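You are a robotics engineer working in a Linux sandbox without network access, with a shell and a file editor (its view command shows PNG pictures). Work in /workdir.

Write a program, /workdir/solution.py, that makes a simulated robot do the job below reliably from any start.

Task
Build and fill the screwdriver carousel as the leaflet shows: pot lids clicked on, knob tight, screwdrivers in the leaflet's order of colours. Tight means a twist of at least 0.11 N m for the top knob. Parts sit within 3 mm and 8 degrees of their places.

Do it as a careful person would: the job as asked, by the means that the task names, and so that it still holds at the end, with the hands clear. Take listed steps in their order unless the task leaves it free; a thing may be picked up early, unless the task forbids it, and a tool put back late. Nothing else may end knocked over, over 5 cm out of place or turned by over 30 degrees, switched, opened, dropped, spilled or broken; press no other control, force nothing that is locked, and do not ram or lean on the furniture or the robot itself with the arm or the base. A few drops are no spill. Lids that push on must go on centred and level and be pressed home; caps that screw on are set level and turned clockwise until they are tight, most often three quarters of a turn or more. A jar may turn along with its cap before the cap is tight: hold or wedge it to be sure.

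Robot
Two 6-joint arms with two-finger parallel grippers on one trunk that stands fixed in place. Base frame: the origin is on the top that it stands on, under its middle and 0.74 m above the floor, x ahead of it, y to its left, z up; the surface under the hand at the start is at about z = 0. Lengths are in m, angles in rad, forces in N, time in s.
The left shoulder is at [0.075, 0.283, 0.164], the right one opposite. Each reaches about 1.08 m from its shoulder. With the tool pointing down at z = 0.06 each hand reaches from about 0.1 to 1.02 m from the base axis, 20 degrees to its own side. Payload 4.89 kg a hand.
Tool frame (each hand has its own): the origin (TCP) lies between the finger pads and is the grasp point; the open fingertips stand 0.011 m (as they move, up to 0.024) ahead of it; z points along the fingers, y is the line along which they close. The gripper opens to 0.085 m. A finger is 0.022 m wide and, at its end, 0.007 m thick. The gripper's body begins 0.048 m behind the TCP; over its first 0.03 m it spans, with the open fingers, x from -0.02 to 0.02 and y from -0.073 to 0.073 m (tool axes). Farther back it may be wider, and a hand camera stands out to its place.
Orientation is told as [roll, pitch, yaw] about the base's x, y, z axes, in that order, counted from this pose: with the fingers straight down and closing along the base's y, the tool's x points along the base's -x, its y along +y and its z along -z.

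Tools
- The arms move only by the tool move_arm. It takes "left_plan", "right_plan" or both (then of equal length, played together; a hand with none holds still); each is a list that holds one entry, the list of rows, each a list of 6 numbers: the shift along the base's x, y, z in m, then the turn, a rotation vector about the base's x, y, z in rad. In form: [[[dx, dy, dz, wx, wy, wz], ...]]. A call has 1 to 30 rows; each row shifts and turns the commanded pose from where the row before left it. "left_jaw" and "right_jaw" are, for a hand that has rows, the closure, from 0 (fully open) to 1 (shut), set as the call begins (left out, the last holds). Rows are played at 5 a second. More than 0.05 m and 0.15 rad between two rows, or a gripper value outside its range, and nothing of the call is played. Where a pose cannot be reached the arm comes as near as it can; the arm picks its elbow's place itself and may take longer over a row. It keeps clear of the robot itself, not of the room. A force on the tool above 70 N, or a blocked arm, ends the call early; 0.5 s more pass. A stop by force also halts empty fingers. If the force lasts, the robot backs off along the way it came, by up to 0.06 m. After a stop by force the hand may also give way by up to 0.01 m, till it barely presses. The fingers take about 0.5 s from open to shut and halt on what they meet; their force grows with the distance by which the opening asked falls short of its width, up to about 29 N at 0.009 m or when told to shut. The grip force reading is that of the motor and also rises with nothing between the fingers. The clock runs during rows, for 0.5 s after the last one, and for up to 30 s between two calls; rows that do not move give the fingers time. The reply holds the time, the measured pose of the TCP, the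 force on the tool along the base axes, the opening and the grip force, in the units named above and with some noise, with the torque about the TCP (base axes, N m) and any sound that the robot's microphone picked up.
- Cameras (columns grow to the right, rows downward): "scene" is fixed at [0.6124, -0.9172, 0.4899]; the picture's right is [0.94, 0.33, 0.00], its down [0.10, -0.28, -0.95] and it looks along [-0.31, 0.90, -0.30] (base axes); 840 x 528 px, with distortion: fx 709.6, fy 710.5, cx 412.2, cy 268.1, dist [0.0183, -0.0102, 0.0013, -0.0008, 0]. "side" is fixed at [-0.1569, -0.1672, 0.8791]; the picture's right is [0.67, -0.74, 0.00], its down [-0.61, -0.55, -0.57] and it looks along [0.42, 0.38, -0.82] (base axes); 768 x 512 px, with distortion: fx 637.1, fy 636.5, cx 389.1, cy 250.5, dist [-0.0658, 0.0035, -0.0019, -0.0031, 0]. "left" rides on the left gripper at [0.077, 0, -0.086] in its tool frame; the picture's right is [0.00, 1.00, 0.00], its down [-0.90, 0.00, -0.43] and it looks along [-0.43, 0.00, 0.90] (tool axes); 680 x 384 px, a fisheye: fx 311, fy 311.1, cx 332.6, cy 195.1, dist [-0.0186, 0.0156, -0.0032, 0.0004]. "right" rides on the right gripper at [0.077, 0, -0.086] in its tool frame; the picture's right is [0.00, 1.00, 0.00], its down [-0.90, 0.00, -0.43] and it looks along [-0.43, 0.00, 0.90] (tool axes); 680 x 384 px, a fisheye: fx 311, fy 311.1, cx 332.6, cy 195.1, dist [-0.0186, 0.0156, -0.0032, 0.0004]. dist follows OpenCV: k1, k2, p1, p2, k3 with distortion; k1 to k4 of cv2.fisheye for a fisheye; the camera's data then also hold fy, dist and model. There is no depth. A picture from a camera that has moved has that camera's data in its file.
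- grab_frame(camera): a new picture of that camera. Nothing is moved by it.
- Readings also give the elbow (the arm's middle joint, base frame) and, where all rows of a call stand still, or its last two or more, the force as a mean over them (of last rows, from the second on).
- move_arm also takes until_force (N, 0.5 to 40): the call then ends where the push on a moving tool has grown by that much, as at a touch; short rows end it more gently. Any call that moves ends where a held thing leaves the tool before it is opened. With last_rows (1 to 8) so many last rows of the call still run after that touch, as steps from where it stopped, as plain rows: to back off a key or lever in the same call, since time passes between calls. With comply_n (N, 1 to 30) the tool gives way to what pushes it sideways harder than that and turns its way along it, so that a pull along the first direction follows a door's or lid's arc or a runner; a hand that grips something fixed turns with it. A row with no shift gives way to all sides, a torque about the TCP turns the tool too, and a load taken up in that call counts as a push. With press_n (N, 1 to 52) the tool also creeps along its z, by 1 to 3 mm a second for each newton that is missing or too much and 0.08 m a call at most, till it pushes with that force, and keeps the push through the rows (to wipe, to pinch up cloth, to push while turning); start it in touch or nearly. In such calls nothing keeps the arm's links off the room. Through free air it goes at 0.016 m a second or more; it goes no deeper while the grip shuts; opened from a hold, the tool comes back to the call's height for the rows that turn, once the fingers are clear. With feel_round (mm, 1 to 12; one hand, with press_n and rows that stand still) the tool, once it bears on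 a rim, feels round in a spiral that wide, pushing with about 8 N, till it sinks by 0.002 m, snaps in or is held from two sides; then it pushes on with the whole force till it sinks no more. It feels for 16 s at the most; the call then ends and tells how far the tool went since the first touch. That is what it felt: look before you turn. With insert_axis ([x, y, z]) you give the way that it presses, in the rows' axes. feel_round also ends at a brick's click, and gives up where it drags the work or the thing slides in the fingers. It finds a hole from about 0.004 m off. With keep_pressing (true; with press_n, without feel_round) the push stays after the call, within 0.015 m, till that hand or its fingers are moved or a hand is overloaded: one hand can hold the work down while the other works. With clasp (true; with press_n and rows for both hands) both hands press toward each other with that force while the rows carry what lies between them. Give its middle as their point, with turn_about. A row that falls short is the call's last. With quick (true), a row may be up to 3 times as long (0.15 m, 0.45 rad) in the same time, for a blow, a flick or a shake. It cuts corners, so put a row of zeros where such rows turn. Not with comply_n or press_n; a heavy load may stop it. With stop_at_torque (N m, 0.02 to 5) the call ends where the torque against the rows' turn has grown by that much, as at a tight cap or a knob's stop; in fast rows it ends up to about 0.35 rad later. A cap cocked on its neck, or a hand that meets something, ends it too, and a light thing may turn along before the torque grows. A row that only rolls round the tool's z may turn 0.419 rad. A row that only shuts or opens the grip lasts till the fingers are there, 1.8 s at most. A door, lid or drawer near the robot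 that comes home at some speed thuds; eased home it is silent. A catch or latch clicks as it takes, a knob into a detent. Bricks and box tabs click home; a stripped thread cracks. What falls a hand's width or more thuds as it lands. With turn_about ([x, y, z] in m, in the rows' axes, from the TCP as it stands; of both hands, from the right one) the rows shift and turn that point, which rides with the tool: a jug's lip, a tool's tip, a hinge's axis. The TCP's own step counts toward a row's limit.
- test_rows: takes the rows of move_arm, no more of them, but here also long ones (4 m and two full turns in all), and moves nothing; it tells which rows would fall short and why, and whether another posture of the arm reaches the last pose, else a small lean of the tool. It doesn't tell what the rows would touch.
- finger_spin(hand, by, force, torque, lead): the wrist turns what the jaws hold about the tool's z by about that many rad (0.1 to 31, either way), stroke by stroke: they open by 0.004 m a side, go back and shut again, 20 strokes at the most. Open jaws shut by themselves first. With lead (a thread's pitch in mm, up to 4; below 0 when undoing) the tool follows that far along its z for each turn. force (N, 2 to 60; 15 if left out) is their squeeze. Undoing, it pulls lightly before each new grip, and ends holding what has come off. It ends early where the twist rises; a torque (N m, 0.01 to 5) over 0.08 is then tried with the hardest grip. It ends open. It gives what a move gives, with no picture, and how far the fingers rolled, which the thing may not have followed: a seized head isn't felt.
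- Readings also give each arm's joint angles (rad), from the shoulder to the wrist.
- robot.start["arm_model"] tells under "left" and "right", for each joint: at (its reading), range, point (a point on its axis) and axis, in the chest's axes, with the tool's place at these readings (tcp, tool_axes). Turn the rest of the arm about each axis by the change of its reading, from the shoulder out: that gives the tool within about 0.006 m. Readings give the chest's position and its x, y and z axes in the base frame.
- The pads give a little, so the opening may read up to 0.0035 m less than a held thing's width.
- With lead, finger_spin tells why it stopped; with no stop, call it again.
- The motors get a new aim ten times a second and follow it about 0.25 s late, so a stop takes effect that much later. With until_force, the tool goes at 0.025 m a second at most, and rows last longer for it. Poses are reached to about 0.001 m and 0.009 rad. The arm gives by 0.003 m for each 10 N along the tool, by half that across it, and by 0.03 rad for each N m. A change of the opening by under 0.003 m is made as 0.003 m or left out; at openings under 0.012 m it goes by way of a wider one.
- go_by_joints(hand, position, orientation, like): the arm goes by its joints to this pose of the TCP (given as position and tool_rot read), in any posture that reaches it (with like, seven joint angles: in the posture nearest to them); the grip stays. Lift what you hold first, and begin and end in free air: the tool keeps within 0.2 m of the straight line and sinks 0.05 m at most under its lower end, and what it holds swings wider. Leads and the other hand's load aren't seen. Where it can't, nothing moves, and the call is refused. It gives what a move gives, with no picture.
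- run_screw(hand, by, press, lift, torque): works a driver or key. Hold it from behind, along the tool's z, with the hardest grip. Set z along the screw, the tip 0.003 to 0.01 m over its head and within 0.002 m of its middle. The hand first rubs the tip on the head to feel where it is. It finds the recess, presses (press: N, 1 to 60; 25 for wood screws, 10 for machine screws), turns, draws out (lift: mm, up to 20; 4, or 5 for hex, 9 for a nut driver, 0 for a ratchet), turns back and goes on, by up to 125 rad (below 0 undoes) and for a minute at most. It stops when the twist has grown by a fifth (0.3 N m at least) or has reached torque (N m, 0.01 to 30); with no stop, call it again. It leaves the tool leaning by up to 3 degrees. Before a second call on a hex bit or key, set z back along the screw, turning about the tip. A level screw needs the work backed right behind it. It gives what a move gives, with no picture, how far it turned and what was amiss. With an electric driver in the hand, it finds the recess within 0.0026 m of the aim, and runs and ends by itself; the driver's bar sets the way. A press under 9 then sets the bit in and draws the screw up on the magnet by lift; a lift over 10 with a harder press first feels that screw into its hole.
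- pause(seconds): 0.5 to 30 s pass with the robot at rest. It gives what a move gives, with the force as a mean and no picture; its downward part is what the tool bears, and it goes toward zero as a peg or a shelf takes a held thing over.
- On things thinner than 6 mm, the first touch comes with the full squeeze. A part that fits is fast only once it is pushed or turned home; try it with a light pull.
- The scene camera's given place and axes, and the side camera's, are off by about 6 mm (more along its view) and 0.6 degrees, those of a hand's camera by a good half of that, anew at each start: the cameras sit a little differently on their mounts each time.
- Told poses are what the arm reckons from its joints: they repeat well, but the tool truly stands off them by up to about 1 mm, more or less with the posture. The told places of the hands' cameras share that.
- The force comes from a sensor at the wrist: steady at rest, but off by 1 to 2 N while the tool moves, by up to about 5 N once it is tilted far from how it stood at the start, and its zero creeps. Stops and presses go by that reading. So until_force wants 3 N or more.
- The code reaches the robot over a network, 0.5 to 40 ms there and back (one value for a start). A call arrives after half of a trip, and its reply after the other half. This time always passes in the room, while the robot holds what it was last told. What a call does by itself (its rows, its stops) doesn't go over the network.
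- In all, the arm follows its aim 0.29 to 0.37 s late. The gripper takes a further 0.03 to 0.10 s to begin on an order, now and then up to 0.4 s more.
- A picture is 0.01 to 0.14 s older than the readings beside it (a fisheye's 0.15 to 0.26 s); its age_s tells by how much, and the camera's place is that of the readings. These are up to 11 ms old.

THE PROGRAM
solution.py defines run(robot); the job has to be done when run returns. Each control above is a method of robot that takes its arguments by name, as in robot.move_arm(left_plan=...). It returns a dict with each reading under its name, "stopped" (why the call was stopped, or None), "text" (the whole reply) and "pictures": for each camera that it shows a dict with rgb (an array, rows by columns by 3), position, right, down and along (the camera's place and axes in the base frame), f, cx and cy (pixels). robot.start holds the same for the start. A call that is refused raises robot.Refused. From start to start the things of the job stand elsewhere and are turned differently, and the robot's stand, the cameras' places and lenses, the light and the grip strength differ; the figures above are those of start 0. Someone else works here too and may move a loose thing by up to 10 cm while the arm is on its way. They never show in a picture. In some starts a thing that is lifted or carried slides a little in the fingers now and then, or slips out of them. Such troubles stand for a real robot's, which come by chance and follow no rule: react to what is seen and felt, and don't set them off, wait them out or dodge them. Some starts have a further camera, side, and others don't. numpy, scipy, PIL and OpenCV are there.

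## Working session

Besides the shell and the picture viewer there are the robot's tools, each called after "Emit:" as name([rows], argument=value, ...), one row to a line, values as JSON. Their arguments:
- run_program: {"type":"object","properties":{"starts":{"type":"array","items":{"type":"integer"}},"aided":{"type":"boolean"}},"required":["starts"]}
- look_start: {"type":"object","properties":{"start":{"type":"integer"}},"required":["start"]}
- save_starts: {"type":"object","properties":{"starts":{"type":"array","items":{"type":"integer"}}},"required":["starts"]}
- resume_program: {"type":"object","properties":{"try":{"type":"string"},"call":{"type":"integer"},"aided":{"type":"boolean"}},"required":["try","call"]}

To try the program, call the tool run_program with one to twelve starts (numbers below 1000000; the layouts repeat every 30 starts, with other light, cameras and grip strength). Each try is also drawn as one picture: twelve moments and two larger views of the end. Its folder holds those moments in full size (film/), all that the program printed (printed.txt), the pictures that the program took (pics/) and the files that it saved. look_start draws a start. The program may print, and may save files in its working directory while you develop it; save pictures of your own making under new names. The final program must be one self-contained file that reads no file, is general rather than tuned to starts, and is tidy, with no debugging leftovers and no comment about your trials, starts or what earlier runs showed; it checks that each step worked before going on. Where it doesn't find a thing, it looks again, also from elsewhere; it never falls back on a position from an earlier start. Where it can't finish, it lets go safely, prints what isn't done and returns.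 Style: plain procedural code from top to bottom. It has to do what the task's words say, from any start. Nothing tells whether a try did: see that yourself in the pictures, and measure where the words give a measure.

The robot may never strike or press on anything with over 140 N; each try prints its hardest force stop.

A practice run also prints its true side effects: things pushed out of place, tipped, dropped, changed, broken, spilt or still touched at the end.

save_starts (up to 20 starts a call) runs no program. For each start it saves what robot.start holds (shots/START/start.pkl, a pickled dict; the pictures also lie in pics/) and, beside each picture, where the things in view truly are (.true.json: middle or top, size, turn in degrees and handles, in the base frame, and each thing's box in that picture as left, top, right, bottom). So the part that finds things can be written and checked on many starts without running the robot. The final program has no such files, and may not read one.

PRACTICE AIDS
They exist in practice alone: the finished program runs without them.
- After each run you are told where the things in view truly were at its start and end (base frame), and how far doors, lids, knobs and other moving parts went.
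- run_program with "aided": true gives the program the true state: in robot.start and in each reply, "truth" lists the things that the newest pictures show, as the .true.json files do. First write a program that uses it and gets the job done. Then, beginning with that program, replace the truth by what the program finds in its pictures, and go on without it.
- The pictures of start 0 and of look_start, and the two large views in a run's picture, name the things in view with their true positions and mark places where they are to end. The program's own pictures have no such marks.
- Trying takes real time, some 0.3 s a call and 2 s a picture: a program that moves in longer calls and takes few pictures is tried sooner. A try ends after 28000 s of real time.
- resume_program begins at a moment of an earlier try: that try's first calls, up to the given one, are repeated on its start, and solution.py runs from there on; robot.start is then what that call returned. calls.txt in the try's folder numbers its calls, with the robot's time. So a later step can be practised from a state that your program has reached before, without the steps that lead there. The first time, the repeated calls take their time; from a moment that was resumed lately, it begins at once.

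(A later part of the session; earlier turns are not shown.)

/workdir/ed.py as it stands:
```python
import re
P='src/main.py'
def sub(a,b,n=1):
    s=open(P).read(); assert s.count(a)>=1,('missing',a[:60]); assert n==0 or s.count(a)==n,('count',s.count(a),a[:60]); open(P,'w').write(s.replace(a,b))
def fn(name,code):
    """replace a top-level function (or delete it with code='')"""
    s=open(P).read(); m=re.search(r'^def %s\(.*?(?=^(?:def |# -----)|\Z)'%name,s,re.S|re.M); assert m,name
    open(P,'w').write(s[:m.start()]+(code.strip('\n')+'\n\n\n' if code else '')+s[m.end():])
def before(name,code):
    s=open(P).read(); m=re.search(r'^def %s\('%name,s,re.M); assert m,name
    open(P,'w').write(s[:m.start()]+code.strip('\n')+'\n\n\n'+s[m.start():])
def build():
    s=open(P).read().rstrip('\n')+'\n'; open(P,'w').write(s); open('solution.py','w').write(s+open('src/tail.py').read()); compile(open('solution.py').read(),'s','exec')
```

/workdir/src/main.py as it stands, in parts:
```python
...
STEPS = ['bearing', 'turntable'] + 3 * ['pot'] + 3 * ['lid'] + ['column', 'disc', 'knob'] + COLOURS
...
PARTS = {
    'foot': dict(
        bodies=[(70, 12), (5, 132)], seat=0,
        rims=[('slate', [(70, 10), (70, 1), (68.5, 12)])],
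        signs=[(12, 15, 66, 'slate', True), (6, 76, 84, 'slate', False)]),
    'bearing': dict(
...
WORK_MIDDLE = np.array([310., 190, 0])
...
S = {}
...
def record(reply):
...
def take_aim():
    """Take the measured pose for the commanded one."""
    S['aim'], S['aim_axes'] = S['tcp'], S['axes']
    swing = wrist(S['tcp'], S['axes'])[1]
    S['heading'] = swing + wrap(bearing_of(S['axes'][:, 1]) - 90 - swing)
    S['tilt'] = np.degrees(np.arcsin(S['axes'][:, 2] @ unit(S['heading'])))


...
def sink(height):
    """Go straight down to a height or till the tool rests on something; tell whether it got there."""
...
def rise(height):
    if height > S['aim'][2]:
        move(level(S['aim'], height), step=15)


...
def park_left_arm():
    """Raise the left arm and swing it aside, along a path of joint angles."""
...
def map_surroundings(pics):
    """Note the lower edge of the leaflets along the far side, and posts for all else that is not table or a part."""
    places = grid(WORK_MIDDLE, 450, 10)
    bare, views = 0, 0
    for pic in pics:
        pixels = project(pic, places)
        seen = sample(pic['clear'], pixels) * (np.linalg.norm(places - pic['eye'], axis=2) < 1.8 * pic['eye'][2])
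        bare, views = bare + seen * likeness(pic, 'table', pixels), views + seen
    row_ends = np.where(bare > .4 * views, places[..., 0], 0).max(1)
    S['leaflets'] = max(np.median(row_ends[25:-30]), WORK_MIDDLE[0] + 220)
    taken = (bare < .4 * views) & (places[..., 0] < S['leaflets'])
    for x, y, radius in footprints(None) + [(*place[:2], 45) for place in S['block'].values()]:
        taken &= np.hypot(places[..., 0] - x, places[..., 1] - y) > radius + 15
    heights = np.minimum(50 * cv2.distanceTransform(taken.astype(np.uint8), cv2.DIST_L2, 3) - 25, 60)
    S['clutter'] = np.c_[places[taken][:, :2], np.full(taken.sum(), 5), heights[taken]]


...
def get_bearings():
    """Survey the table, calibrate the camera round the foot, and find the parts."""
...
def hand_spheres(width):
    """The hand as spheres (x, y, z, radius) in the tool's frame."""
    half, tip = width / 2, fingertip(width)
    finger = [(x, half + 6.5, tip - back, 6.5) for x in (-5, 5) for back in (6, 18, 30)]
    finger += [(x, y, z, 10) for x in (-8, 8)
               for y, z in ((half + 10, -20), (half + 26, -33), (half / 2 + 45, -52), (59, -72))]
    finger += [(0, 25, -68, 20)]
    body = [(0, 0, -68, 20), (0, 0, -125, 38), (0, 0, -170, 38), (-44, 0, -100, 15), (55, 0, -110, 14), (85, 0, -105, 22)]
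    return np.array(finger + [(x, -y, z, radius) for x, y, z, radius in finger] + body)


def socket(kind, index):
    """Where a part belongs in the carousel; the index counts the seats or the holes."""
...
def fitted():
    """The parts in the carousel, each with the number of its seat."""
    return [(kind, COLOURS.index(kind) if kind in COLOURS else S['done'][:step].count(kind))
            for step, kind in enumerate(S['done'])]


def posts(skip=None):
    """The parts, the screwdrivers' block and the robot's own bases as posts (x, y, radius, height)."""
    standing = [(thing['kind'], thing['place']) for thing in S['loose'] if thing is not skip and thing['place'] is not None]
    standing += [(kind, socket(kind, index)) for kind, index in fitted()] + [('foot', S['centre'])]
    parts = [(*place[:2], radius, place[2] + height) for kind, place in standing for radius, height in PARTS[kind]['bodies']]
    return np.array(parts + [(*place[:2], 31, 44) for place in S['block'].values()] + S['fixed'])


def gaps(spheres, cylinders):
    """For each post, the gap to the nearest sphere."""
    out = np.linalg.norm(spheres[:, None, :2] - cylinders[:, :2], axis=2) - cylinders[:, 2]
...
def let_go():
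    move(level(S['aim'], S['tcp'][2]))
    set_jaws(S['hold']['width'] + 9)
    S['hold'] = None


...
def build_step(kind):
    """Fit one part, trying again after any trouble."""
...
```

View /workdir/runs/023_start139/film.png

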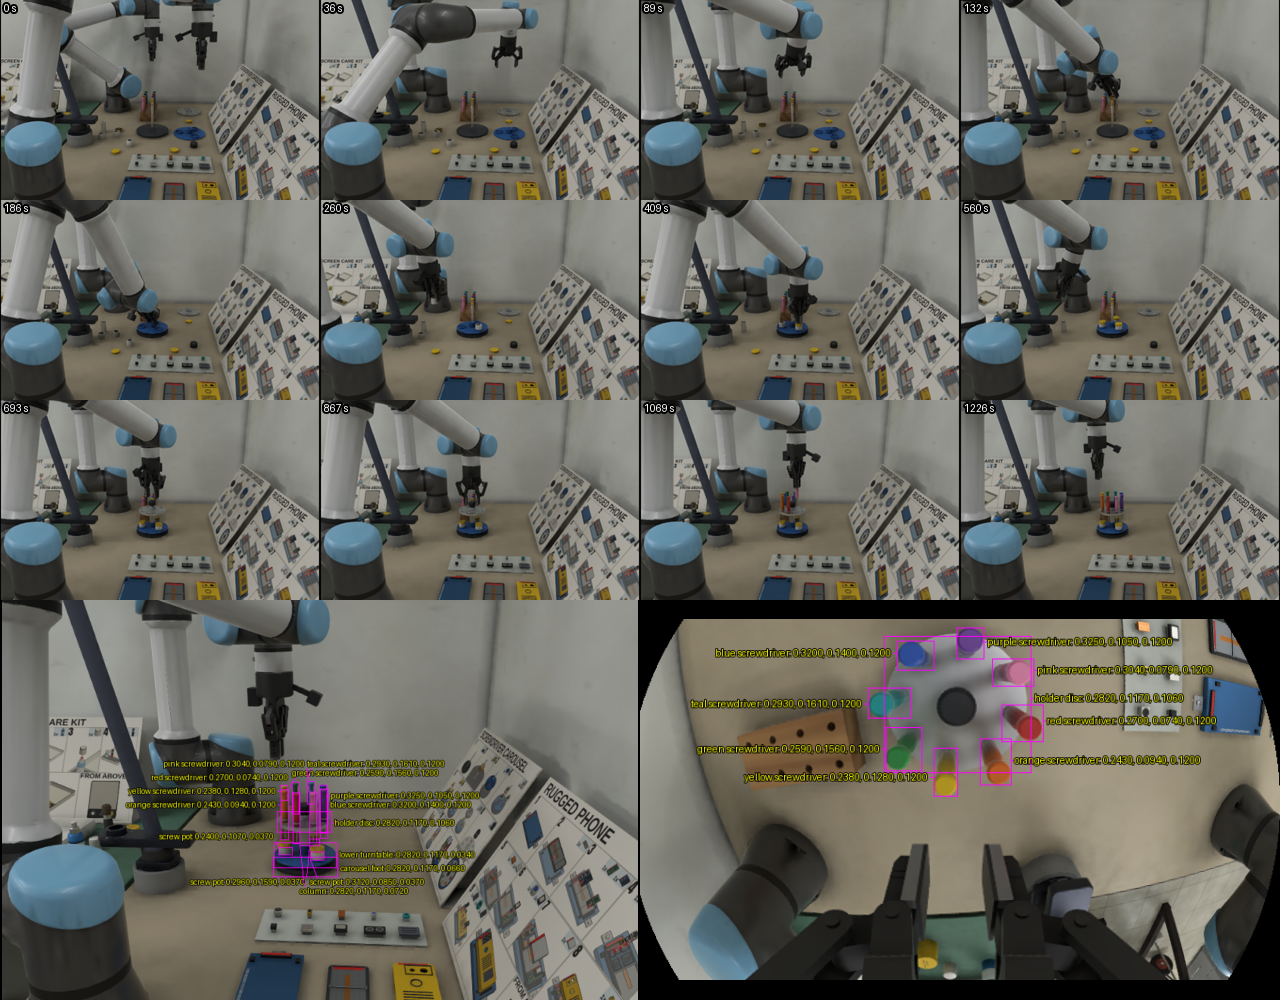

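```bash
cd /workdir && cat > e34.py <<'EOF'
from ed import *
sub("WORK_MIDDLE[0] + 220)","WORK_MIDDLE[0] + 150)")
sub("""    body = [(0, 0, -68, 20), (0, 0, -125, 38), (0, 0, -170, 38), (-44, 0, -100, 15), (55, 0, -110, 14), (85, 0, -105, 22)]
    return np.array(finger + [(x, -y, z, radius) for x, y, z, radius in finger] + body)
""","""    body = [(0, 0, -68, 20), (0, 0, -125, 38), (0, 0, -170, 38), (-44, 0, -100, 15)]
    camera = [(55, 0, -110, 14), (85, 0, -105, 22)]
    return np.array(finger + [(x, -y, z, radius) for x, y, z, radius in finger] + body + camera)
""")
fn('posts','''
def posts(skip=None):
    """The parts, the screwdrivers' block and the robot's own bases as posts (x, y, radius, height)."""
    standing = [(thing['kind'], thing['place']) for thing in S['loose']
                if thing is not skip and thing['place'] is not None]
    standing += [(kind, socket(kind, index)) for kind, index in fitted()] + [('foot', S['centre'])]
    parts = [(*place[:2], radius, place[2] + height)
             for kind, place in standing for radius, height in PARTS[kind]['bodies']]
    return np.array(parts + [(*place[:2], 31, 44) for place in S['block'].values()] + S['fixed'])
''')
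fn('run','''
def withdraw():
    """Lower whatever is still held until it rests, let go of it, and lift the hand clear."""
    if S['hold']:
        with suppress(RuntimeError):
            sink(0)
        let_go()
    rise(260)


def run(robot):
    chest = np.array(robot.start['chest position'])
    left, right = (1000 * (chest + robot.start['arm_model'][hand]['point'][0]) for hand in ('left', 'right'))
    S.update(robot=robot, shoulder=right, fixed=[(left[0], left[1], 78, 240), (0, 0, 66, 110), (0, 0, 30, 900)],
             mount=np.zeros(6), white=None, centre=WORK_MIDDLE, turn=0., loose=[], block={},
             done=[], step=None, hold=None, failed=[], snapped=False)
    record(robot.start)
    take_aim()
    try:
        park_left_arm()
        get_bearings()
        for kind in STEPS:
            build_step(kind)
        print('The carousel is built and filled.')
    except (RuntimeError, LookupError, robot.Refused) as trouble:
        print('Not done: %s (%s).' % (', '.join(STEPS[len(S['done']):]), trouble))
    with suppress(RuntimeError, robot.Refused):
        withdraw()
''')
build()
EOF
python3 e34.py; awk 'length>120{print FILENAME": "FNR": "length}' src/main.py; python3 - <<'EOF'
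import re
s=open('/workdir/src/main.py').read()
for n in re.findall(r'^def (\w+)',s,re.M)+re.findall(r'^([A-Z_]+) =',s,re.M):
    if len(re.findall(r'\b'+n+r'\b',s))<2: print('unused',n)
for p in 'table bare shaded grey pale slate dark brass'.split(): print(p,s.count("'%s'"%p),end='; ')
EOF
sed -n '/^# -* handling/,$p' src/main.py | sed -n 1,150p
```

```text
unused run
table 2; bare 2; shaded 5; grey 5; pale 4; slate 4; dark 10; brass 2; # ---------------------------------------------------------------- handling

def holding(width):
    return abs(S['width'] - width + 1) < 3.5 and S['reply']['right_grip_force'] > 5


def close_on(place, offset, width):
    """Lower the open fingers round a part and shut them; tell whether they hold it."""
    tcp = place - lean(S['heading'], S['tilt']) @ offset
    move(level(tcp, S['aim'][2]))
    if sink(tcp[2]):
        # Fingers that stand a little too high would ride up over a flat part's edge.
        for _ in range(3):
            if S['tcp'][2] > tcp[2] + .5:
                move(S['aim'] - min(S['tcp'][2] - tcp[2], 1) * UP)
    elif S['tcp'][2] < tcp[2] + 2:
        move(level(S['aim'], S['tcp'][2]))
    else:
        raise RuntimeError('the fingers met something')
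    set_jaws(0)
    if not holding(width):
        set_jaws(width + 11)
        return False
    S['hold'] = {'offset': S['axes'].T @ (place - S['tcp']) * [1, 0, 1], 'width': width, 'tilt': S['tilt'],
                 'home': (S['tcp'], S['heading'], S['tilt'])}
    S['failed'].pop()
    return True


def let_go():
    move(level(S['aim'], S['tcp'][2]))
    set_jaws(S['hold']['width'] + 9)
    S['hold'] = None


def set_down(tcp, heading, tilt):
    """Lower the held part onto the table, with the hand at about this pose, and let go."""
    travel(level(S['centre'] + 80 * unit(bearing_of(tcp - S['centre'])), clear_height()), heading, tilt)
    move(level(tcp, max(tcp[2] + 130, S['aim'][2] - 55)))
    sink(tcp[2] - 3)
    let_go()


def grip_standing(thing, tilts, top):
    kind, part = thing['kind'], PARTS[thing['kind']]
    _, heading, tilt, offset = plan_grip(thing, tilts, top)
    tcp = thing['place'] - lean(heading, tilt) @ offset
    S['failed'].append((heading, tilt))
    travel(level(tcp, clear_height()), heading, tilt, part['width'] + 11)
    if refresh(look()):
        S['failed'].pop()
        raise RuntimeError('something was moved')
    if not sink(tcp[2] + part['bodies'][-1][1] - part['low'] + 20):
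        raise RuntimeError('something is in the way')
    pic = look()
    place, score = spot([pic], kind, thing['place'], 9)
    place = measure(pic, kind, place) if score > .2 else None
    if place is None:
        place = measure(pic, kind, thing['place'])
    if place is None:
        search(thing)
        raise RuntimeError('it was not at its place')
    thing['place'] = place
    if not close_on(place, offset, part['width']):
        raise RuntimeError('the grip missed')


def stand_clear(thing, top):
    """Stand the held part at a free place."""
    rise(top)
    place, hold = free_place(thing), S['hold']
    _, heading, tilt = plan(place, {hold['tilt']: hold['offset']}, hold['width'] + 9, top, thing)
    set_down(place - lean(heading, tilt) @ hold['offset'], heading, tilt)
    thing['place'] = place


def see_fallen(thing):
    """Look closely at a fallen part."""
    pics = [view_from(level(thing['place'] + 30 * unit(angle), 270), -80, -15) for angle in (10, 190)]
    if not find_fallen(pics, thing, thing['place'], 30):
        search(thing)
        raise RuntimeError('it was not at its place')


def grip_fallen(thing, heading, tilt, offset, width, top):
    """Grip a fallen part; after a miss, its axis is taken to lie the other way that looks the same."""
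    S['failed'].append((heading, tilt))
    travel(level(thing['place'] - lean(heading, tilt) @ offset, top), heading, tilt, width + 11)
    if not close_on(thing['place'], offset, width):
        thing['lies'] += LOOKS_ALIKE[thing['kind']]
        raise RuntimeError('the grip missed')


def lay_clear(thing, top):
    """Move a fallen part to a free place, turned so that the hand can raise it there."""
    radius, length = PARTS[thing['kind']]['bodies'][0]
    clear, grips, turns = level(free_place(thing), radius), [], []
    for width, turn in ((2 * radius, 0), (length, 90)):
        offsets = {tilt: grip_offset(width, 1.5 - radius, tilt) for tilt in (0, 15, 30)}
        headings = [thing['lies'] + turn, thing['lies'] + turn + 180]
        cost, heading, tilt = plan(thing['place'], offsets, width + 11, top, thing, headings=headings)
        grips.append((cost + turn / 5, heading, tilt, width, offsets[tilt]))
    _, heading, tilt, width, offset = min(grips, key=lambda grip: grip[0])
    for turn in range(0, 360, 15):
        cost, landing, _ = plan(clear, {tilt: offset}, width + 11, top, thing, headings=[heading + turn])
        turns.append((cost + plan_raising(thing, clear, thing['lies'] + turn, top)[0], thing['lies'] + turn, landing))
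    _, lies, landing = min(turns)
    grip_fallen(thing, heading, tilt, offset, width, top)
    rise(top)
    set_down(clear - lean(landing, tilt) @ offset, landing, tilt)
    thing['place'], thing['lies'] = clear, lies
    see_fallen(thing)
    # The fingers have lined the part up better than a picture tells.
    thing['lies'] = lies


def stand_up(thing, top):
    """Give a fallen part a quarter turn, stand it at a free place and look how it stands.

    A pot that lay the other way round or upside down comes upright by further turns in the same sense.
    """
    part = PARTS[thing['kind']]
    see_fallen(thing)
    if apart(thing['place'], free_place(thing)) > 25 or plan_raising(thing, thing['place'], thing['lies'], top)[0] > 60:
        lay_clear(thing, top)
    _, heading, tilt, offset = plan_raising(thing, thing['place'], thing['lies'], top)
    grip_fallen(thing, heading, tilt, offset, part['width'], top)
    S['hold']['offset'] -= S['axes'].T @ unit(heading) * part['bodies'][0][1] / 2
    S['hold']['tilt'] += 90
    stand_clear(thing, top)
    thing['lies'] = S['heading']
    search(thing)


def pick(thing):
    """Find a part, grip it and lift it clear."""
    if thing['place'] is None:
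        search(thing)
    top = max(clear_height(), PARTS[thing['kind']]['low'] + 160)
    if thing['lies'] is not None:
        stand_up(thing, top)
    if thing['lies'] is not None:
        raise RuntimeError('it does not stand upright')
    tilts = ASLANT if thing['kind'] in ('bearing', 'turntable') else ANY_TILT
    if tilts is ASLANT and plan_grip(thing, tilts, top)[0] > 110 and apart(thing['place'], free_place(thing)) > 15:
        grip_standing(thing, ANY_TILT, top)
        stand_clear(thing, top)
    grip_standing(thing, tilts, top)
    S['failed'].clear()
    rise(top)
```

Emit:
run_program(starts=[144,145,146,147,148,149,122,127], aided=true)

```text
start 144: the program ran to its end; ended at 1264 s after 609 calls; force stops 0; side effects: none; picture: runs/026_start144/film.png
truly, at the start (base frame, m): carousel foot middle [0.286, 0.104, 0.066], turned -88.0 degrees; thrust bearing middle [0.042, 0.207, 0.005], turned 14.0 degrees; lower turntable middle [0.451, 0.033, 0.013], turned -95.0 degrees; screw pot middle [0.15, 0.01, 0.012], turned 44.0 degrees; screw pot middle [0.096, 0.008, 0.012], turned 63.0 degrees; screw pot middle [0.32, -0.007, 0.012], turned -127.0 degrees; column middle [0.404, 0.157, 0.025], turned -87.0 degrees; holder disc middle [0.43, 0.372, 0.01], turned -102.0 degrees; red screwdriver middle [0.281, 0.299, 0.06], turned -91.0 degrees; orange screwdriver middle [0.236, 0.258, 0.06], turned -91.0 degrees; yellow screwdriver middle [0.279, 0.215, 0.06], turned -91.0 degrees; green screwdriver middle [0.238, 0.342, 0.06], turned -91.0 degrees; teal screwdriver middle [0.282, 0.341, 0.06], turned -91.0 degrees; blue screwdriver middle [0.237, 0.3, 0.06], turned -91.0 degrees; purple screwdriver middle [0.28, 0.257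, 0.06], turned -91.0 degrees; pink screwdriver middle [0.235, 0.216, 0.06], turned -91.0 degrees
truly, at the end (base frame, m): carousel foot middle [0.286, 0.104, 0.066], turned -88.0 degrees; thrust bearing middle [0.286, 0.104, 0.017], turned -57.0 degrees; lower turntable middle [0.286, 0.104, 0.034], turned -101.0 degrees; screw pot middle [0.243, 0.113, 0.037], turned -130.0 degrees; screw pot middle [0.3, 0.063, 0.037], turned 8.0 degrees; screw pot middle [0.314, 0.138, 0.037], turned -5.0 degrees; column middle [0.286, 0.104, 0.072], turned -82.0 degrees; holder disc middle [0.286, 0.104, 0.106], turned -103.0 degrees; red screwdriver middle [0.275, 0.06, 0.12], turned -39.0 degrees; orange screwdriver middle [0.248, 0.08, 0.12], turned -80.0 degrees; yellow screwdriver middle [0.242, 0.114, 0.12], turned -125.0 degrees; green screwdriver middle [0.262, 0.142, 0.12], turned 148.0 degrees; teal screwdriver middle [0.295, 0.148, 0.12], turned -176.0 degrees; blue screwdriver middle [0.324, 0.128, 0.12], turned 105.0 degrees; purple screwdriver middle [0.329, 0.093, 0.12], turned 52.0 degrees; pink screwdriver middle [0.309, 0.066, 0.12], turned 2.0 degrees
The carousel is built and filled.

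start 145: the program ran to its end; ended at 1349 s after 655 calls; force stops 0; side effects: none; picture: runs/026_start145/film.png
truly, at the start (base frame, m): carousel foot middle [0.277, 0.119, 0.066], turned -96.0 degrees; thrust bearing middle [0.266, -0.028, 0.005], turned 145.0 degrees; lower turntable middle [0.445, 0.043, 0.013], turned -91.0 degrees; screw pot middle [0.083, 0.086, 0.012], turned -130.0 degrees; screw pot middle [0.311, 0.234, 0.012], turned 136.0 degrees; screw pot middle [0.091, -0.006, 0.012], turned 127.0 degrees; column middle [0.324, -0.057, 0.025], turned 104.0 degrees; holder disc middle [0.381, 0.338, 0.01], turned -101.0 degrees; red screwdriver middle [0.232, 0.354, 0.06], turned -91.0 degrees; orange screwdriver middle [0.187, 0.313, 0.06], turned -91.0 degrees; yellow screwdriver middle [0.231, 0.27, 0.06], turned -91.0 degrees; green screwdriver middle [0.189, 0.397, 0.06], turned -91.0 degrees; teal screwdriver middle [0.233, 0.396, 0.06], turned -91.0 degrees; blue screwdriver middle [0.188, 0.355, 0.06], turned -91.0 degrees; purple screwdriver middle [0.231, 0.312, 0.06], turned -91.0 degrees; pink screwdriver middle [0.187, 0.271, 0.06], turned -91.0 degrees
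truly, at the end (base frame, m): carousel foot middle [0.277, 0.119, 0.066], turned -96.0 degrees; thrust bearing middle [0.277, 0.119, 0.017], turned -163.0 degrees; lower turntable middle [0.277, 0.119, 0.034], turned -64.0 degrees; screw pot middle [0.279, 0.163, 0.037], turned 169.0 degrees; screw pot middle [0.313, 0.094, 0.037], turned -124.0 degrees; screw pot middle [0.238, 0.1, 0.037], turned -12.0 degrees; column middle [0.277, 0.119, 0.072], turned 124.0 degrees; holder disc middle [0.276, 0.118, 0.106], turned -98.0 degrees; red screwdriver middle [0.27, 0.074, 0.12], turned -41.0 degrees; orange screwdriver middle [0.241, 0.091, 0.12], turned -86.0 degrees; yellow screwdriver middle [0.232, 0.124, 0.12], turned -126.0 degrees; green screwdriver middle [0.249, 0.154, 0.12], turned 87.0 degrees; teal screwdriver middle [0.282, 0.163, 0.12], turned 14.0 degrees; blue screwdriver middle [0.312, 0.146, 0.12], turned 67.0 degrees; purple screwdriver middle [0.321, 0.112, 0.12], turned 53.0 degrees; pink screwdriver middle [0.303, 0.083, 0.12], turned 4.0 degrees
The carousel is built and filled.

start 146: the program ran to its end; ended at 1163 s after 569 calls; force stops 0; side effects: none; picture: runs/026_start146/film.png
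truly, at the start (base frame, m): carousel foot middle [0.278, 0.102, 0.066], turned -87.0 degrees; thrust bearing middle [0.215, 0.438, 0.005], turned 47.0 degrees; lower turntable middle [0.451, 0.058, 0.013], turned -93.0 degrees; screw pot middle [0.157, -0.097, 0.012], turned -124.0 degrees; screw pot middle [0.389, 0.26, 0.012], turned 11.0 degrees; screw pot middle [0.092, 0.015, 0.012], turned 104.0 degrees; column middle [0.078, 0.075, 0.025], turned 119.0 degrees; holder disc middle [0.432, 0.394, 0.01], turned 65.0 degrees; red screwdriver middle [0.314, 0.316, 0.06], turned -85.0 degrees; orange screwdriver middle [0.273, 0.27, 0.06], turned -85.0 degrees; yellow screwdriver middle [0.321, 0.232, 0.06], turned -85.0 degrees; green screwdriver middle [0.266, 0.354, 0.06], turned -85.0 degrees; teal screwdriver middle [0.31, 0.357, 0.06], turned -85.0 degrees; blue screwdriver middle [0.27, 0.312, 0.06], turned -85.0 degrees; purple screwdriver middle [0.317, 0.274, 0.06], turned -85.0 degrees; pink screwdriver middle [0.277, 0.228, 0.06], turned -85.0 degrees
truly, at the end (base frame, m): carousel foot middle [0.278, 0.102, 0.066], turned -87.0 degrees; thrust bearing middle [0.278, 0.102, 0.017], turned -57.0 degrees; lower turntable middle [0.279, 0.102, 0.034], turned -71.0 degrees; screw pot middle [0.287, 0.145, 0.037], turned 108.0 degrees; screw pot middle [0.312, 0.073, 0.037], turned 28.0 degrees; screw pot middle [0.238, 0.088, 0.037], turned -47.0 degrees; column middle [0.279, 0.102, 0.072], turned -15.0 degrees; holder disc middle [0.278, 0.102, 0.106], turned 63.0 degrees; red screwdriver middle [0.292, 0.06, 0.12], turned 1.0 degrees; orange screwdriver middle [0.258, 0.062, 0.12], turned -57.0 degrees; yellow screwdriver middle [0.236,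 0.088, 0.12], turned -84.0 degrees; green screwdriver middle [0.238, 0.122, 0.12], turned -179.0 degrees; teal screwdriver middle [0.265, 0.145, 0.12], turned -135.0 degrees; blue screwdriver middle [0.299, 0.142, 0.12], turned 133.0 degrees; purple screwdriver middle [0.321, 0.116, 0.12], turned 112.0 degrees; pink screwdriver middle [0.319, 0.082, 0.12], turned 46.0 degrees
The carousel is built and filled.

start 147: the program ran to its end; ended at 1131 s after 556 calls; force stops 0; side effects: none; picture: runs/026_start147/film.png
truly, at the start (base frame, m): carousel foot middle [0.27, 0.105, 0.066], turned -91.0 degrees; thrust bearing middle [0.5, 0.298, 0.005], turned -79.0 degrees; lower turntable middle [0.443, 0.06, 0.013], turned -90.0 degrees; screw pot middle [0.371, -0.042, 0.012], turned -11.0 degrees; screw pot middle [0.077, 0.033, 0.012], turned 65.0 degrees; screw pot middle [0.493, -0.045, 0.012], turned -93.0 degrees; column middle [0.462, 0.251, 0.025], turned 2.0 degrees; holder disc middle [0.37, 0.346, 0.01], turned -5.0 degrees; red screwdriver middle [0.254, 0.335, 0.06], turned -83.0 degrees; orange screwdriver middle [0.216, 0.288, 0.06], turned -83.0 degrees; yellow screwdriver middle [0.265, 0.252, 0.06], turned -83.0 degrees; green screwdriver middle [0.205, 0.371, 0.06], turned -83.0 degrees; teal screwdriver middle [0.249, 0.377, 0.06], turned -83.0 degrees; blue screwdriver middle [0.21, 0.33, 0.06], turned -83.0 degrees; purple screwdriver middle [0.259, 0.294, 0.06], turned -83.0 degrees; pink screwdriver middle [0.221, 0.246, 0.06], turned -83.0 degrees
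truly, at the end (base frame, m): carousel foot middle [0.27, 0.105, 0.066], turned -92.0 degrees; thrust bearing middle [0.27, 0.105, 0.017], turned -59.0 degrees; lower turntable middle [0.27, 0.105, 0.034], turned -71.0 degrees; screw pot middle [0.303, 0.077, 0.037], turned 111.0 degrees; screw pot middle [0.278, 0.148, 0.037], turned 122.0 degrees; screw pot middle [0.23, 0.09, 0.037], turned -86.0 degrees; column middle [0.27, 0.105, 0.072], turned 6.0 degrees; holder disc middle [0.27, 0.105, 0.106], turned -12.0 degrees; red screwdriver middle [0.261, 0.061, 0.12], turned -32.0 degrees; orange screwdriver middle [0.232, 0.081, 0.12], turned -76.0 degrees; yellow screwdriver middle [0.226, 0.114, 0.12], turned -121.0 degrees; green screwdriver middle [0.246, 0.143, 0.12], turned 178.0 degrees; teal screwdriver middle [0.28, 0.149, 0.12], turned -158.0 degrees; blue screwdriver middle [0.308, 0.13, 0.12], turned 105.0 degrees; purple screwdriver middle [0.314, 0.096, 0.12], turned 62.0 degrees; pink screwdriver middle [0.294, 0.067, 0.12], turned 13.0 degrees
The carousel is built and filled.

start 148: the program ran to its end; ended at 1320 s after 624 calls; force stops 0; side effects: none; picture: runs/026_start148/film.png
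truly, at the start (base frame, m): carousel foot middle [0.263, 0.095, 0.066], turned -90.0 degrees; thrust bearing middle [0.336, 0.239, 0.005], turned 82.0 degrees; lower turntable middle [0.421, 0.073, 0.013], turned -90.0 degrees; screw pot middle [0.242, -0.044, 0.012], turned -98.0 degrees; screw pot middle [0.306, -0.063, 0.012], turned -94.0 degrees; screw pot middle [0.321, -0.006, 0.012], turned -6.0 degrees; column middle [0.493, -0.055, 0.025], turned 125.0 degrees; holder disc middle [0.417, 0.365, 0.01], turned 141.0 degrees; red screwdriver middle [0.27, 0.316, 0.06], turned -90.0 degrees; orange screwdriver middle [0.226, 0.274, 0.06], turned -90.0 degrees; yellow screwdriver middle [0.27, 0.232, 0.06], turned -90.0 degrees; green screwdriver middle [0.226, 0.358, 0.06], turned -90.0 degrees; teal screwdriver middle [0.27, 0.358, 0.06], turned -90.0 degrees; blue screwdriver middle [0.226, 0.316, 0.06], turned -90.0 degrees; purple screwdriver middle [0.27, 0.274, 0.06], turned -90.0 degrees; pink screwdriver middle [0.226, 0.232, 0.06], turned -90.0 degrees
truly, at the end (base frame, m): carousel foot middle [0.263, 0.095, 0.066], turned -90.0 degrees; thrust bearing middle [0.263, 0.095, 0.017], turned -13.0 degrees; lower turntable middle [0.263, 0.095, 0.034], turned -75.0 degrees; screw pot middle [0.294, 0.064, 0.037], turned -156.0 degrees; screw pot middle [0.221, 0.083, 0.037], turned -135.0 degrees; screw pot middle [0.273, 0.138, 0.037], turned -131.0 degrees; column middle [0.263, 0.095, 0.072], turned 168.0 degrees; holder disc middle [0.263, 0.095, 0.106], turned 142.0 degrees; red screwdriver middle [0.268, 0.05, 0.12], turned -22.0 degrees; orange screwdriver middle [0.235, 0.06, 0.12], turned -64.0 degrees; yellow screwdriver middle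 [0.218, 0.09, 0.12], turned -108.0 degrees; green screwdriver middle [0.227, 0.122, 0.12], turned 161.0 degrees; teal screwdriver middle [0.257, 0.139, 0.12], turned -155.0 degrees; blue screwdriver middle [0.291, 0.13, 0.12], turned 117.0 degrees; purple screwdriver middle [0.307, 0.1, 0.12], turned 111.0 degrees; pink screwdriver middle [0.298, 0.067, 0.12], turned 21.0 degrees
The carousel is built and filled.

start 149: the program ran to its end; ended at 1175 s after 557 calls; force stops 0; side effects: none; picture: runs/026_start149/film.png
truly, at the start (base frame, m): carousel foot middle [0.28, 0.115, 0.066], turned -90.0 degrees; thrust bearing middle [0.429, 0.187, 0.005], turned 178.0 degrees; lower turntable middle [0.446, 0.068, 0.013], turned -96.0 degrees; screw pot middle [0.102, 0.159, 0.012], turned 177.0 degrees; screw pot middle [0.14, 0.273, 0.012], turned -106.0 degrees; screw pot middle [0.332, 0.003, 0.012], turned 23.0 degrees; column middle [0.207, 0.013, 0.025], turned -178.0 degrees; holder disc middle [0.362, 0.335, 0.01], turned -89.0 degrees; red screwdriver middle [0.262, 0.352, 0.06], turned -84.0 degrees; orange screwdriver middle [0.222, 0.306, 0.06], turned -84.0 degrees; yellow screwdriver middle [0.27, 0.268, 0.06], turned -84.0 degrees; green screwdriver middle [0.214, 0.389, 0.06], turned -84.0 degrees; teal screwdriver middle [0.258, 0.394, 0.06], turned -84.0 degrees; blue screwdriver middle [0.218, 0.348, 0.06], turned -84.0 degrees; purple screwdriver middle [0.266, 0.31, 0.06], turned -84.0 degrees; pink screwdriver middle [0.226, 0.264, 0.06], turned -84.0 degrees
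truly, at the end (base frame, m): carousel foot middle [0.28, 0.114, 0.066], turned -90.0 degrees; thrust bearing middle [0.28, 0.114, 0.017], turned -178.0 degrees; lower turntable middle [0.28, 0.114, 0.034], turned -80.0 degrees; screw pot middle [0.237, 0.107, 0.037], turned 53.0 degrees; screw pot middle [0.295, 0.155, 0.037], turned 94.0 degrees; screw pot middle [0.308, 0.081, 0.037], turned 143.0 degrees; column middle [0.28, 0.114, 0.072], turned -180.0 degrees; holder disc middle [0.28, 0.114, 0.106], turned -100.0 degrees; red screwdriver middle [0.272, 0.07, 0.12], turned -36.0 degrees; orange screwdriver middle [0.243, 0.089, 0.12], turned -75.0 degrees; yellow screwdriver middle [0.236, 0.123, 0.12], turned -115.0 degrees; green screwdriver middle [0.254, 0.151, 0.12], turned 165.0 degrees; teal screwdriver middle [0.288, 0.159, 0.12], turned 21.0 degrees; blue screwdriver middle [0.317, 0.14, 0.12], turned 110.0 degrees; purple screwdriver middle [0.324, 0.106, 0.12], turned 60.0 degrees; pink screwdriver middle [0.305, 0.077, 0.12], turned 15.0 degrees
The carousel is built and filled.

start 122: the program ran to its end; ended at 1165 s after 556 calls; force stops 0; side effects: none; picture: runs/026_start122/film.png
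truly, at the start (base frame, m): carousel foot middle [0.28, 0.115, 0.066], turned -90.0 degrees; thrust bearing middle [0.474, 0.291, 0.005], turned -73.0 degrees; lower turntable middle [0.443, 0.06, 0.013], turned -90.0 degrees; screw pot middle [0.157, 0.177, 0.012], turned 134.0 degrees; screw pot middle [0.221, -0.045, 0.012], turned 110.0 degrees; screw pot middle [0.328, -0.01, 0.012], turned 4.0 degrees; column middle [0.38, 0.18, 0.025], turned -172.0 degrees; holder disc middle [0.389, 0.398, 0.01], turned 0.0 degrees; red screwdriver middle [0.25, 0.327, 0.06], turned -116.0 degrees; orange screwdriver middle [0.192, 0.308, 0.06], turned -116.0 degrees; yellow screwdriver middle [0.213, 0.251, 0.06], turned -116.0 degrees; green screwdriver middle [0.229, 0.384, 0.06], turned -116.0 degrees; teal screwdriver middle [0.269, 0.364, 0.06], turned -116.0 degrees; blue screwdriver middle [0.211, 0.346, 0.06], turned -116.0 degrees; purple screwdriver middle [0.232, 0.289, 0.06], turned -116.0 degrees; pink screwdriver middle [0.174, 0.271, 0.06], turned -116.0 degrees
truly, at the end (base frame, m): carousel foot middle [0.28, 0.115, 0.066], turned -91.0 degrees; thrust bearing middle [0.28, 0.116, 0.017], turned -75.0 degrees; lower turntable middle [0.28, 0.115, 0.034], turned -75.0 degrees; screw pot middle [0.292, 0.157, 0.037], turned -16.0 degrees; screw pot middle [0.311, 0.084, 0.037], turned -135.0 degrees; screw pot middle [0.238, 0.104, 0.037], turned -36.0 degrees; column middle [0.28, 0.115, 0.072], turned -170.0 degrees; holder disc middle [0.28, 0.115, 0.106], turned -17.0 degrees; red screwdriver middle [0.267, 0.072, 0.12], turned -73.0 degrees; orange screwdriver middle [0.241, 0.094, 0.12], turned -123.0 degrees; yellow screwdriver middle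 [0.237, 0.128, 0.12], turned -172.0 degrees; green screwdriver middle [0.258, 0.155, 0.12], turned 115.0 degrees; teal screwdriver middle [0.293, 0.158, 0.12], turned 159.0 degrees; blue screwdriver middle [0.319, 0.137, 0.12], turned 71.0 degrees; purple screwdriver middle [0.323, 0.102, 0.12], turned 16.0 degrees; pink screwdriver middle [0.301, 0.076, 0.12], turned -35.0 degrees
The carousel is built and filled.

start 127: the program ran to its end; ended at 1161 s after 553 calls; force stops 0; side effects: none; picture: runs/026_start127/film.png
truly, at the start (base frame, m): carousel foot middle [0.28, 0.115, 0.066], turned -90.0 degrees; thrust bearing middle [0.344, 0.221, 0.005], turned 87.0 degrees; lower turntable middle [0.439, 0.064, 0.013], turned -92.0 degrees; screw pot middle [0.086, 0.089, 0.012], turned -120.0 degrees; screw pot middle [0.117, 0.208, 0.012], turned -93.0 degrees; screw pot middle [0.263, -0.034, 0.012], turned 150.0 degrees; column middle [0.411, 0.249, 0.025], turned -90.0 degrees; holder disc middle [0.367, 0.42, 0.01], turned -32.0 degrees; red screwdriver middle [0.238, 0.355, 0.06], turned -83.0 degrees; orange screwdriver middle [0.2, 0.307, 0.06], turned -83.0 degrees; yellow screwdriver middle [0.249, 0.271, 0.06], turned -83.0 degrees; green screwdriver middle [0.189, 0.391, 0.06], turned -83.0 degrees; teal screwdriver middle [0.233, 0.396, 0.06], turned -83.0 degrees; blue screwdriver middle [0.194, 0.349, 0.06], turned -83.0 degrees; purple screwdriver middle [0.243, 0.313, 0.06], turned -83.0 degrees; pink screwdriver middle [0.205, 0.266, 0.06], turned -83.0 degrees
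truly, at the end (base frame, m): carousel foot middle [0.28, 0.115, 0.066], turned -92.0 degrees; thrust bearing middle [0.28, 0.114, 0.017], turned 100.0 degrees; lower turntable middle [0.28, 0.114, 0.034], turned -77.0 degrees; screw pot middle [0.238, 0.104, 0.037], turned 93.0 degrees; screw pot middle [0.293, 0.156, 0.037], turned 110.0 degrees; screw pot middle [0.31, 0.082, 0.037], turned -96.0 degrees; column middle [0.28, 0.115, 0.072], turned -87.0 degrees; holder disc middle [0.279, 0.114, 0.106], turned -33.0 degrees; red screwdriver middle [0.289, 0.07, 0.12], turned -14.0 degrees; orange screwdriver middle [0.255, 0.077, 0.12], turned -56.0 degrees; yellow screwdriver middle [0.236, 0.105, 0.12], turned -96.0 degrees; green screwdriver middle [0.242, 0.138, 0.12], turned 133.0 degrees; teal screwdriver middle [0.27, 0.158, 0.12], turned 42.0 degrees; blue screwdriver middle [0.304, 0.152, 0.12], turned 101.0 degrees; purple screwdriver middle [0.323, 0.123, 0.12], turned 117.0 degrees; pink screwdriver middle [0.317, 0.09, 0.12], turned 37.0 degrees
The carousel is built and filled.
```

```bash
cd /workdir && cat > ov.sh <<'EOF'
for d in runs/$1_*; do echo "== $d $(tail -1 $d/log.txt | grep -o ' t [0-9.]* real.*') snaps $(grep -c snap $d/log.txt)"; awk '/== STEP/{k=$3} /^!!|in_place False|carousel False| ok stand/{print k": "$0}' $d/log.txt | cut -c1-150 | uniq -c
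awk '/== STEP/{k=$3} /^  touch/{n[k]++} END{for(k in n) if(n[k]>(k=="pot"||k=="lid"?3:1)) printf "   extra touches %s:%d",k,n[k]; print ""}' $d/log.txt; done
EOF
sh ov.sh 026; sh ov.sh 023 | grep -E "==|extra"; grep -h "^  plan" runs/026_*/log.txt runs/023_*/log.txt | awk '{for(i=1;i<=NF;i++) if($i=="cost" && $(i+1)>70) print}' | cut -c1-190
```

```text
== runs/026_start122  t 1165.3 real 1231 snaps 3
      1 turntable: !! pick RuntimeError stopped in row 5 (right hand): the held thing left the tool; the commanded pose is now the measured one

== runs/026_start127  t 1161.1 real 1230 snaps 3
      1 blue:   carousel False [279.3 114.5   0. ] turn 144.50
      1 teal:   carousel False [279.2 114.    0. ] turn 147.25
   extra touches knob:3
== runs/026_start144  t 1264.0 real 1373 snaps 3
      1 turntable: !! pick RuntimeError it was not at its place
      1 pot: !! pick RuntimeError it was not at its place
   extra touches pot:5   extra touches disc:4
== runs/026_start145  t 1349.0 real 1364 snaps 3
      1 turntable: !! pick RuntimeError stopped in row 7 (right hand): the held thing left the tool; the commanded pose is now the measured one
      1 pot: !! pick RuntimeError stopped in row 12 (right hand): the held thing left the tool; the commanded pose is now the measured one
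      1 pot: !! pick RuntimeError it was not at its place
      1 pot:  ok stand_clear
      1 pot:  ok stand_up
      1 knob: !! pick RuntimeError the arm fell short
   extra touches column:3   extra touches pot:5
== runs/026_start146  t 1163.3 real 1221 snaps 3
      1 bearing: !! pick RuntimeError the arm fell short

== runs/026_start147  t 1131.4 real 1237 snaps 3
      1 bearing: !! pick RuntimeError it was not at its place
      1 blue:   carousel False [270.1 105.4   0. ] turn 125.50

== runs/026_start148  t 1319.6 real 1372 snaps 3
      1 pot: !! pick RuntimeError stopped in row 6 (right hand): the held thing left the tool; the commanded pose is now the measured one
      1 pot: !! pick RuntimeError it was not at its place
      1 pot:  ok stand_clear
      1 pot:  ok stand_up
   extra touches pot:5   extra touches knob:3
== runs/026_start149  t 1175.4 real 1245 snaps 3
   extra touches knob:3
== runs/023_start131  t 1218.3 real 1237 snaps 3
   extra touches bearing:2
== runs/023_start132  t 1209.3 real 1252 snaps 3
   extra touches disc:2
== runs/023_start134  t 1180.6 real 1238 snaps 3
== runs/023_start135  t 1164.1 real 1230 snaps 3
   extra touches column:3
== runs/023_start137  t 1142.0 real 1203 snaps 3
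== runs/023_start139  t 1226.3 real 1274 snaps 3
   extra touches knob:3
== runs/023_start140  t 1208.4 real 1256 snaps 3
   extra touches bearing:2   extra touches knob:3
== runs/023_start143  t 1172.3 real 1221 snaps 3
   extra touches knob:3
  plan [280.4 115.   12. ] h55/28 cost 100 gaps [(3, [280, 115, 5, 132]), (3, [280, 115, 70, 12])] vague 86 leaf 218 spare 393
  plan [280.  115.1  12. ] h55/28 cost 89 gaps [(4, [280, 115, 5, 132]), (4, [280, 115, 70, 12])] vague 86 leaf 202 spare 392
  plan [286.6 104.8  12. ] h55/28 cost 110 gaps [(3, [287, 105, 5, 132]), (3, [287, 105, 70, 12])] vague 85 leaf 213 spare 399
  plan [276.8 118.9  12. ] h55/28 cost 97 gaps [(3, [277, 119, 5, 132]), (4, [277, 119, 70, 12])] vague 86 leaf 221 spare 389
  plan [163.4  21.7  14. ] h190/15 cost 215 gaps [(-4, [154, -5, 15, 9]), (44, [277, 119, 68, 29])] vague 79 leaf 272 spare 337
  plan [278.2 102.6  12. ] h55/28 cost 101 gaps [(3, [278, 103, 5, 132]), (4, [278, 103, 70, 12])] vague 86 leaf 220 spare 403
  plan [270.4 105.3  12. ] h55/28 cost 94 gaps [(3, [270, 105, 5, 132]), (4, [270, 105, 70, 12])] vague 86 leaf 227 spare 403
  plan [314.2 105.   25. ] h155/0 cost 72 gaps [(2, [270, 105, 68, 29]), (11, [270, 105, 5, 132])] vague 154 leaf 196 spare 256
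  plan [262.5  95.1  12. ] h55/28 cost 98 gaps [(3, [263, 95, 5, 132]), (4, [263, 95, 70, 12])] vague 86 leaf 225 spare 415
  plan [279.3 115.6  12. ] h55/28 cost 96 gaps [(3, [279, 116, 5, 132]), (4, [279, 116, 70, 12])] vague 86 leaf 210 spare 391
  plan [272.5 452.5   0. ] h130/28 cost 969 gaps [(-13, [260, 394, 31, 44]), (-8, [260, 394, 8, 114])] vague 63 leaf 163 spare 37
  plan [272.5 452.5   0. ] h100/10 cost 191 gaps [(1, [260, 351, 8, 114]), (3, [260, 394, 31, 44])] vague 75 leaf 205 spare 5
  plan [264.5 119.7  12. ] h55/28 cost 103 gaps [(3, [264, 120, 5, 132]), (3, [264, 120, 70, 12])] vague 73 leaf 223 spare 393
  plan [559.  -99.5   0. ] h0/30 cost 113 gaps [(110, [332, -28, 14, 19]), (195, [265, 120, 68, 29])] vague 18 leaf -10 spare 365
  plan [280.7 114.9  12. ] h55/28 cost 94 gaps [(3, [281, 115, 5, 132]), (4, [281, 115, 70, 12])] vague 86 leaf 210 spare 392
  plan [272.1 176.1  12. ] h60/28 cost 85 gaps [(4, [272, 176, 5, 132]), (4, [272, 176, 70, 12])] vague 86 leaf 216 spare 341
  plan [280.  104.5  12. ] h55/28 cost 83 gaps [(4, [280, 104, 5, 132]), (4, [280, 104, 70, 12])] vague 86 leaf 219 spare 401
  plan [282.  117.3  12. ] h55/28 cost 80 gaps [(4, [282, 117, 5, 132]), (4, [282, 117, 70, 12])] vague 86 leaf 209 spare 389
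  plan [193.  428.5   0. ] h145/28 cost 368 gaps [(-2, [216, 358, 31, 44]), (-1, [262, 359, 8, 114])] vague 83 leaf 212 spare 54
  plan [193.  428.5   0. ] h155/10 cost 85 gaps [(2, [216, 358, 31, 44]), (7, [262, 359, 8, 114])] vague 72 leaf 255 spare 11
  plan [279.8 114.9  12. ] h55/28 cost 99 gaps [(3, [280, 115, 5, 132]), (4, [280, 115, 70, 12])] vague 86 leaf 210 spare 392
  plan [238.  101.6  25. ] h-5/0 cost 73 gaps [(1, [280, 115, 68, 29]), (10, [280, 115, 5, 132])] vague 149 leaf 269 spare 285
  plan [223.8 114.9  12. ] h60/28 cost 89 gaps [(4, [224, 115, 5, 132]), (4, [224, 115, 70, 12])] vague 50 leaf 258 spare 410
  plan [ 563.5 -101.     0. ] h0/20 cost 159 gaps [(108, [361, -54, 14, 19]), (235, [224, 115, 68, 29])] vague 30 leaf -15 spare 324
```

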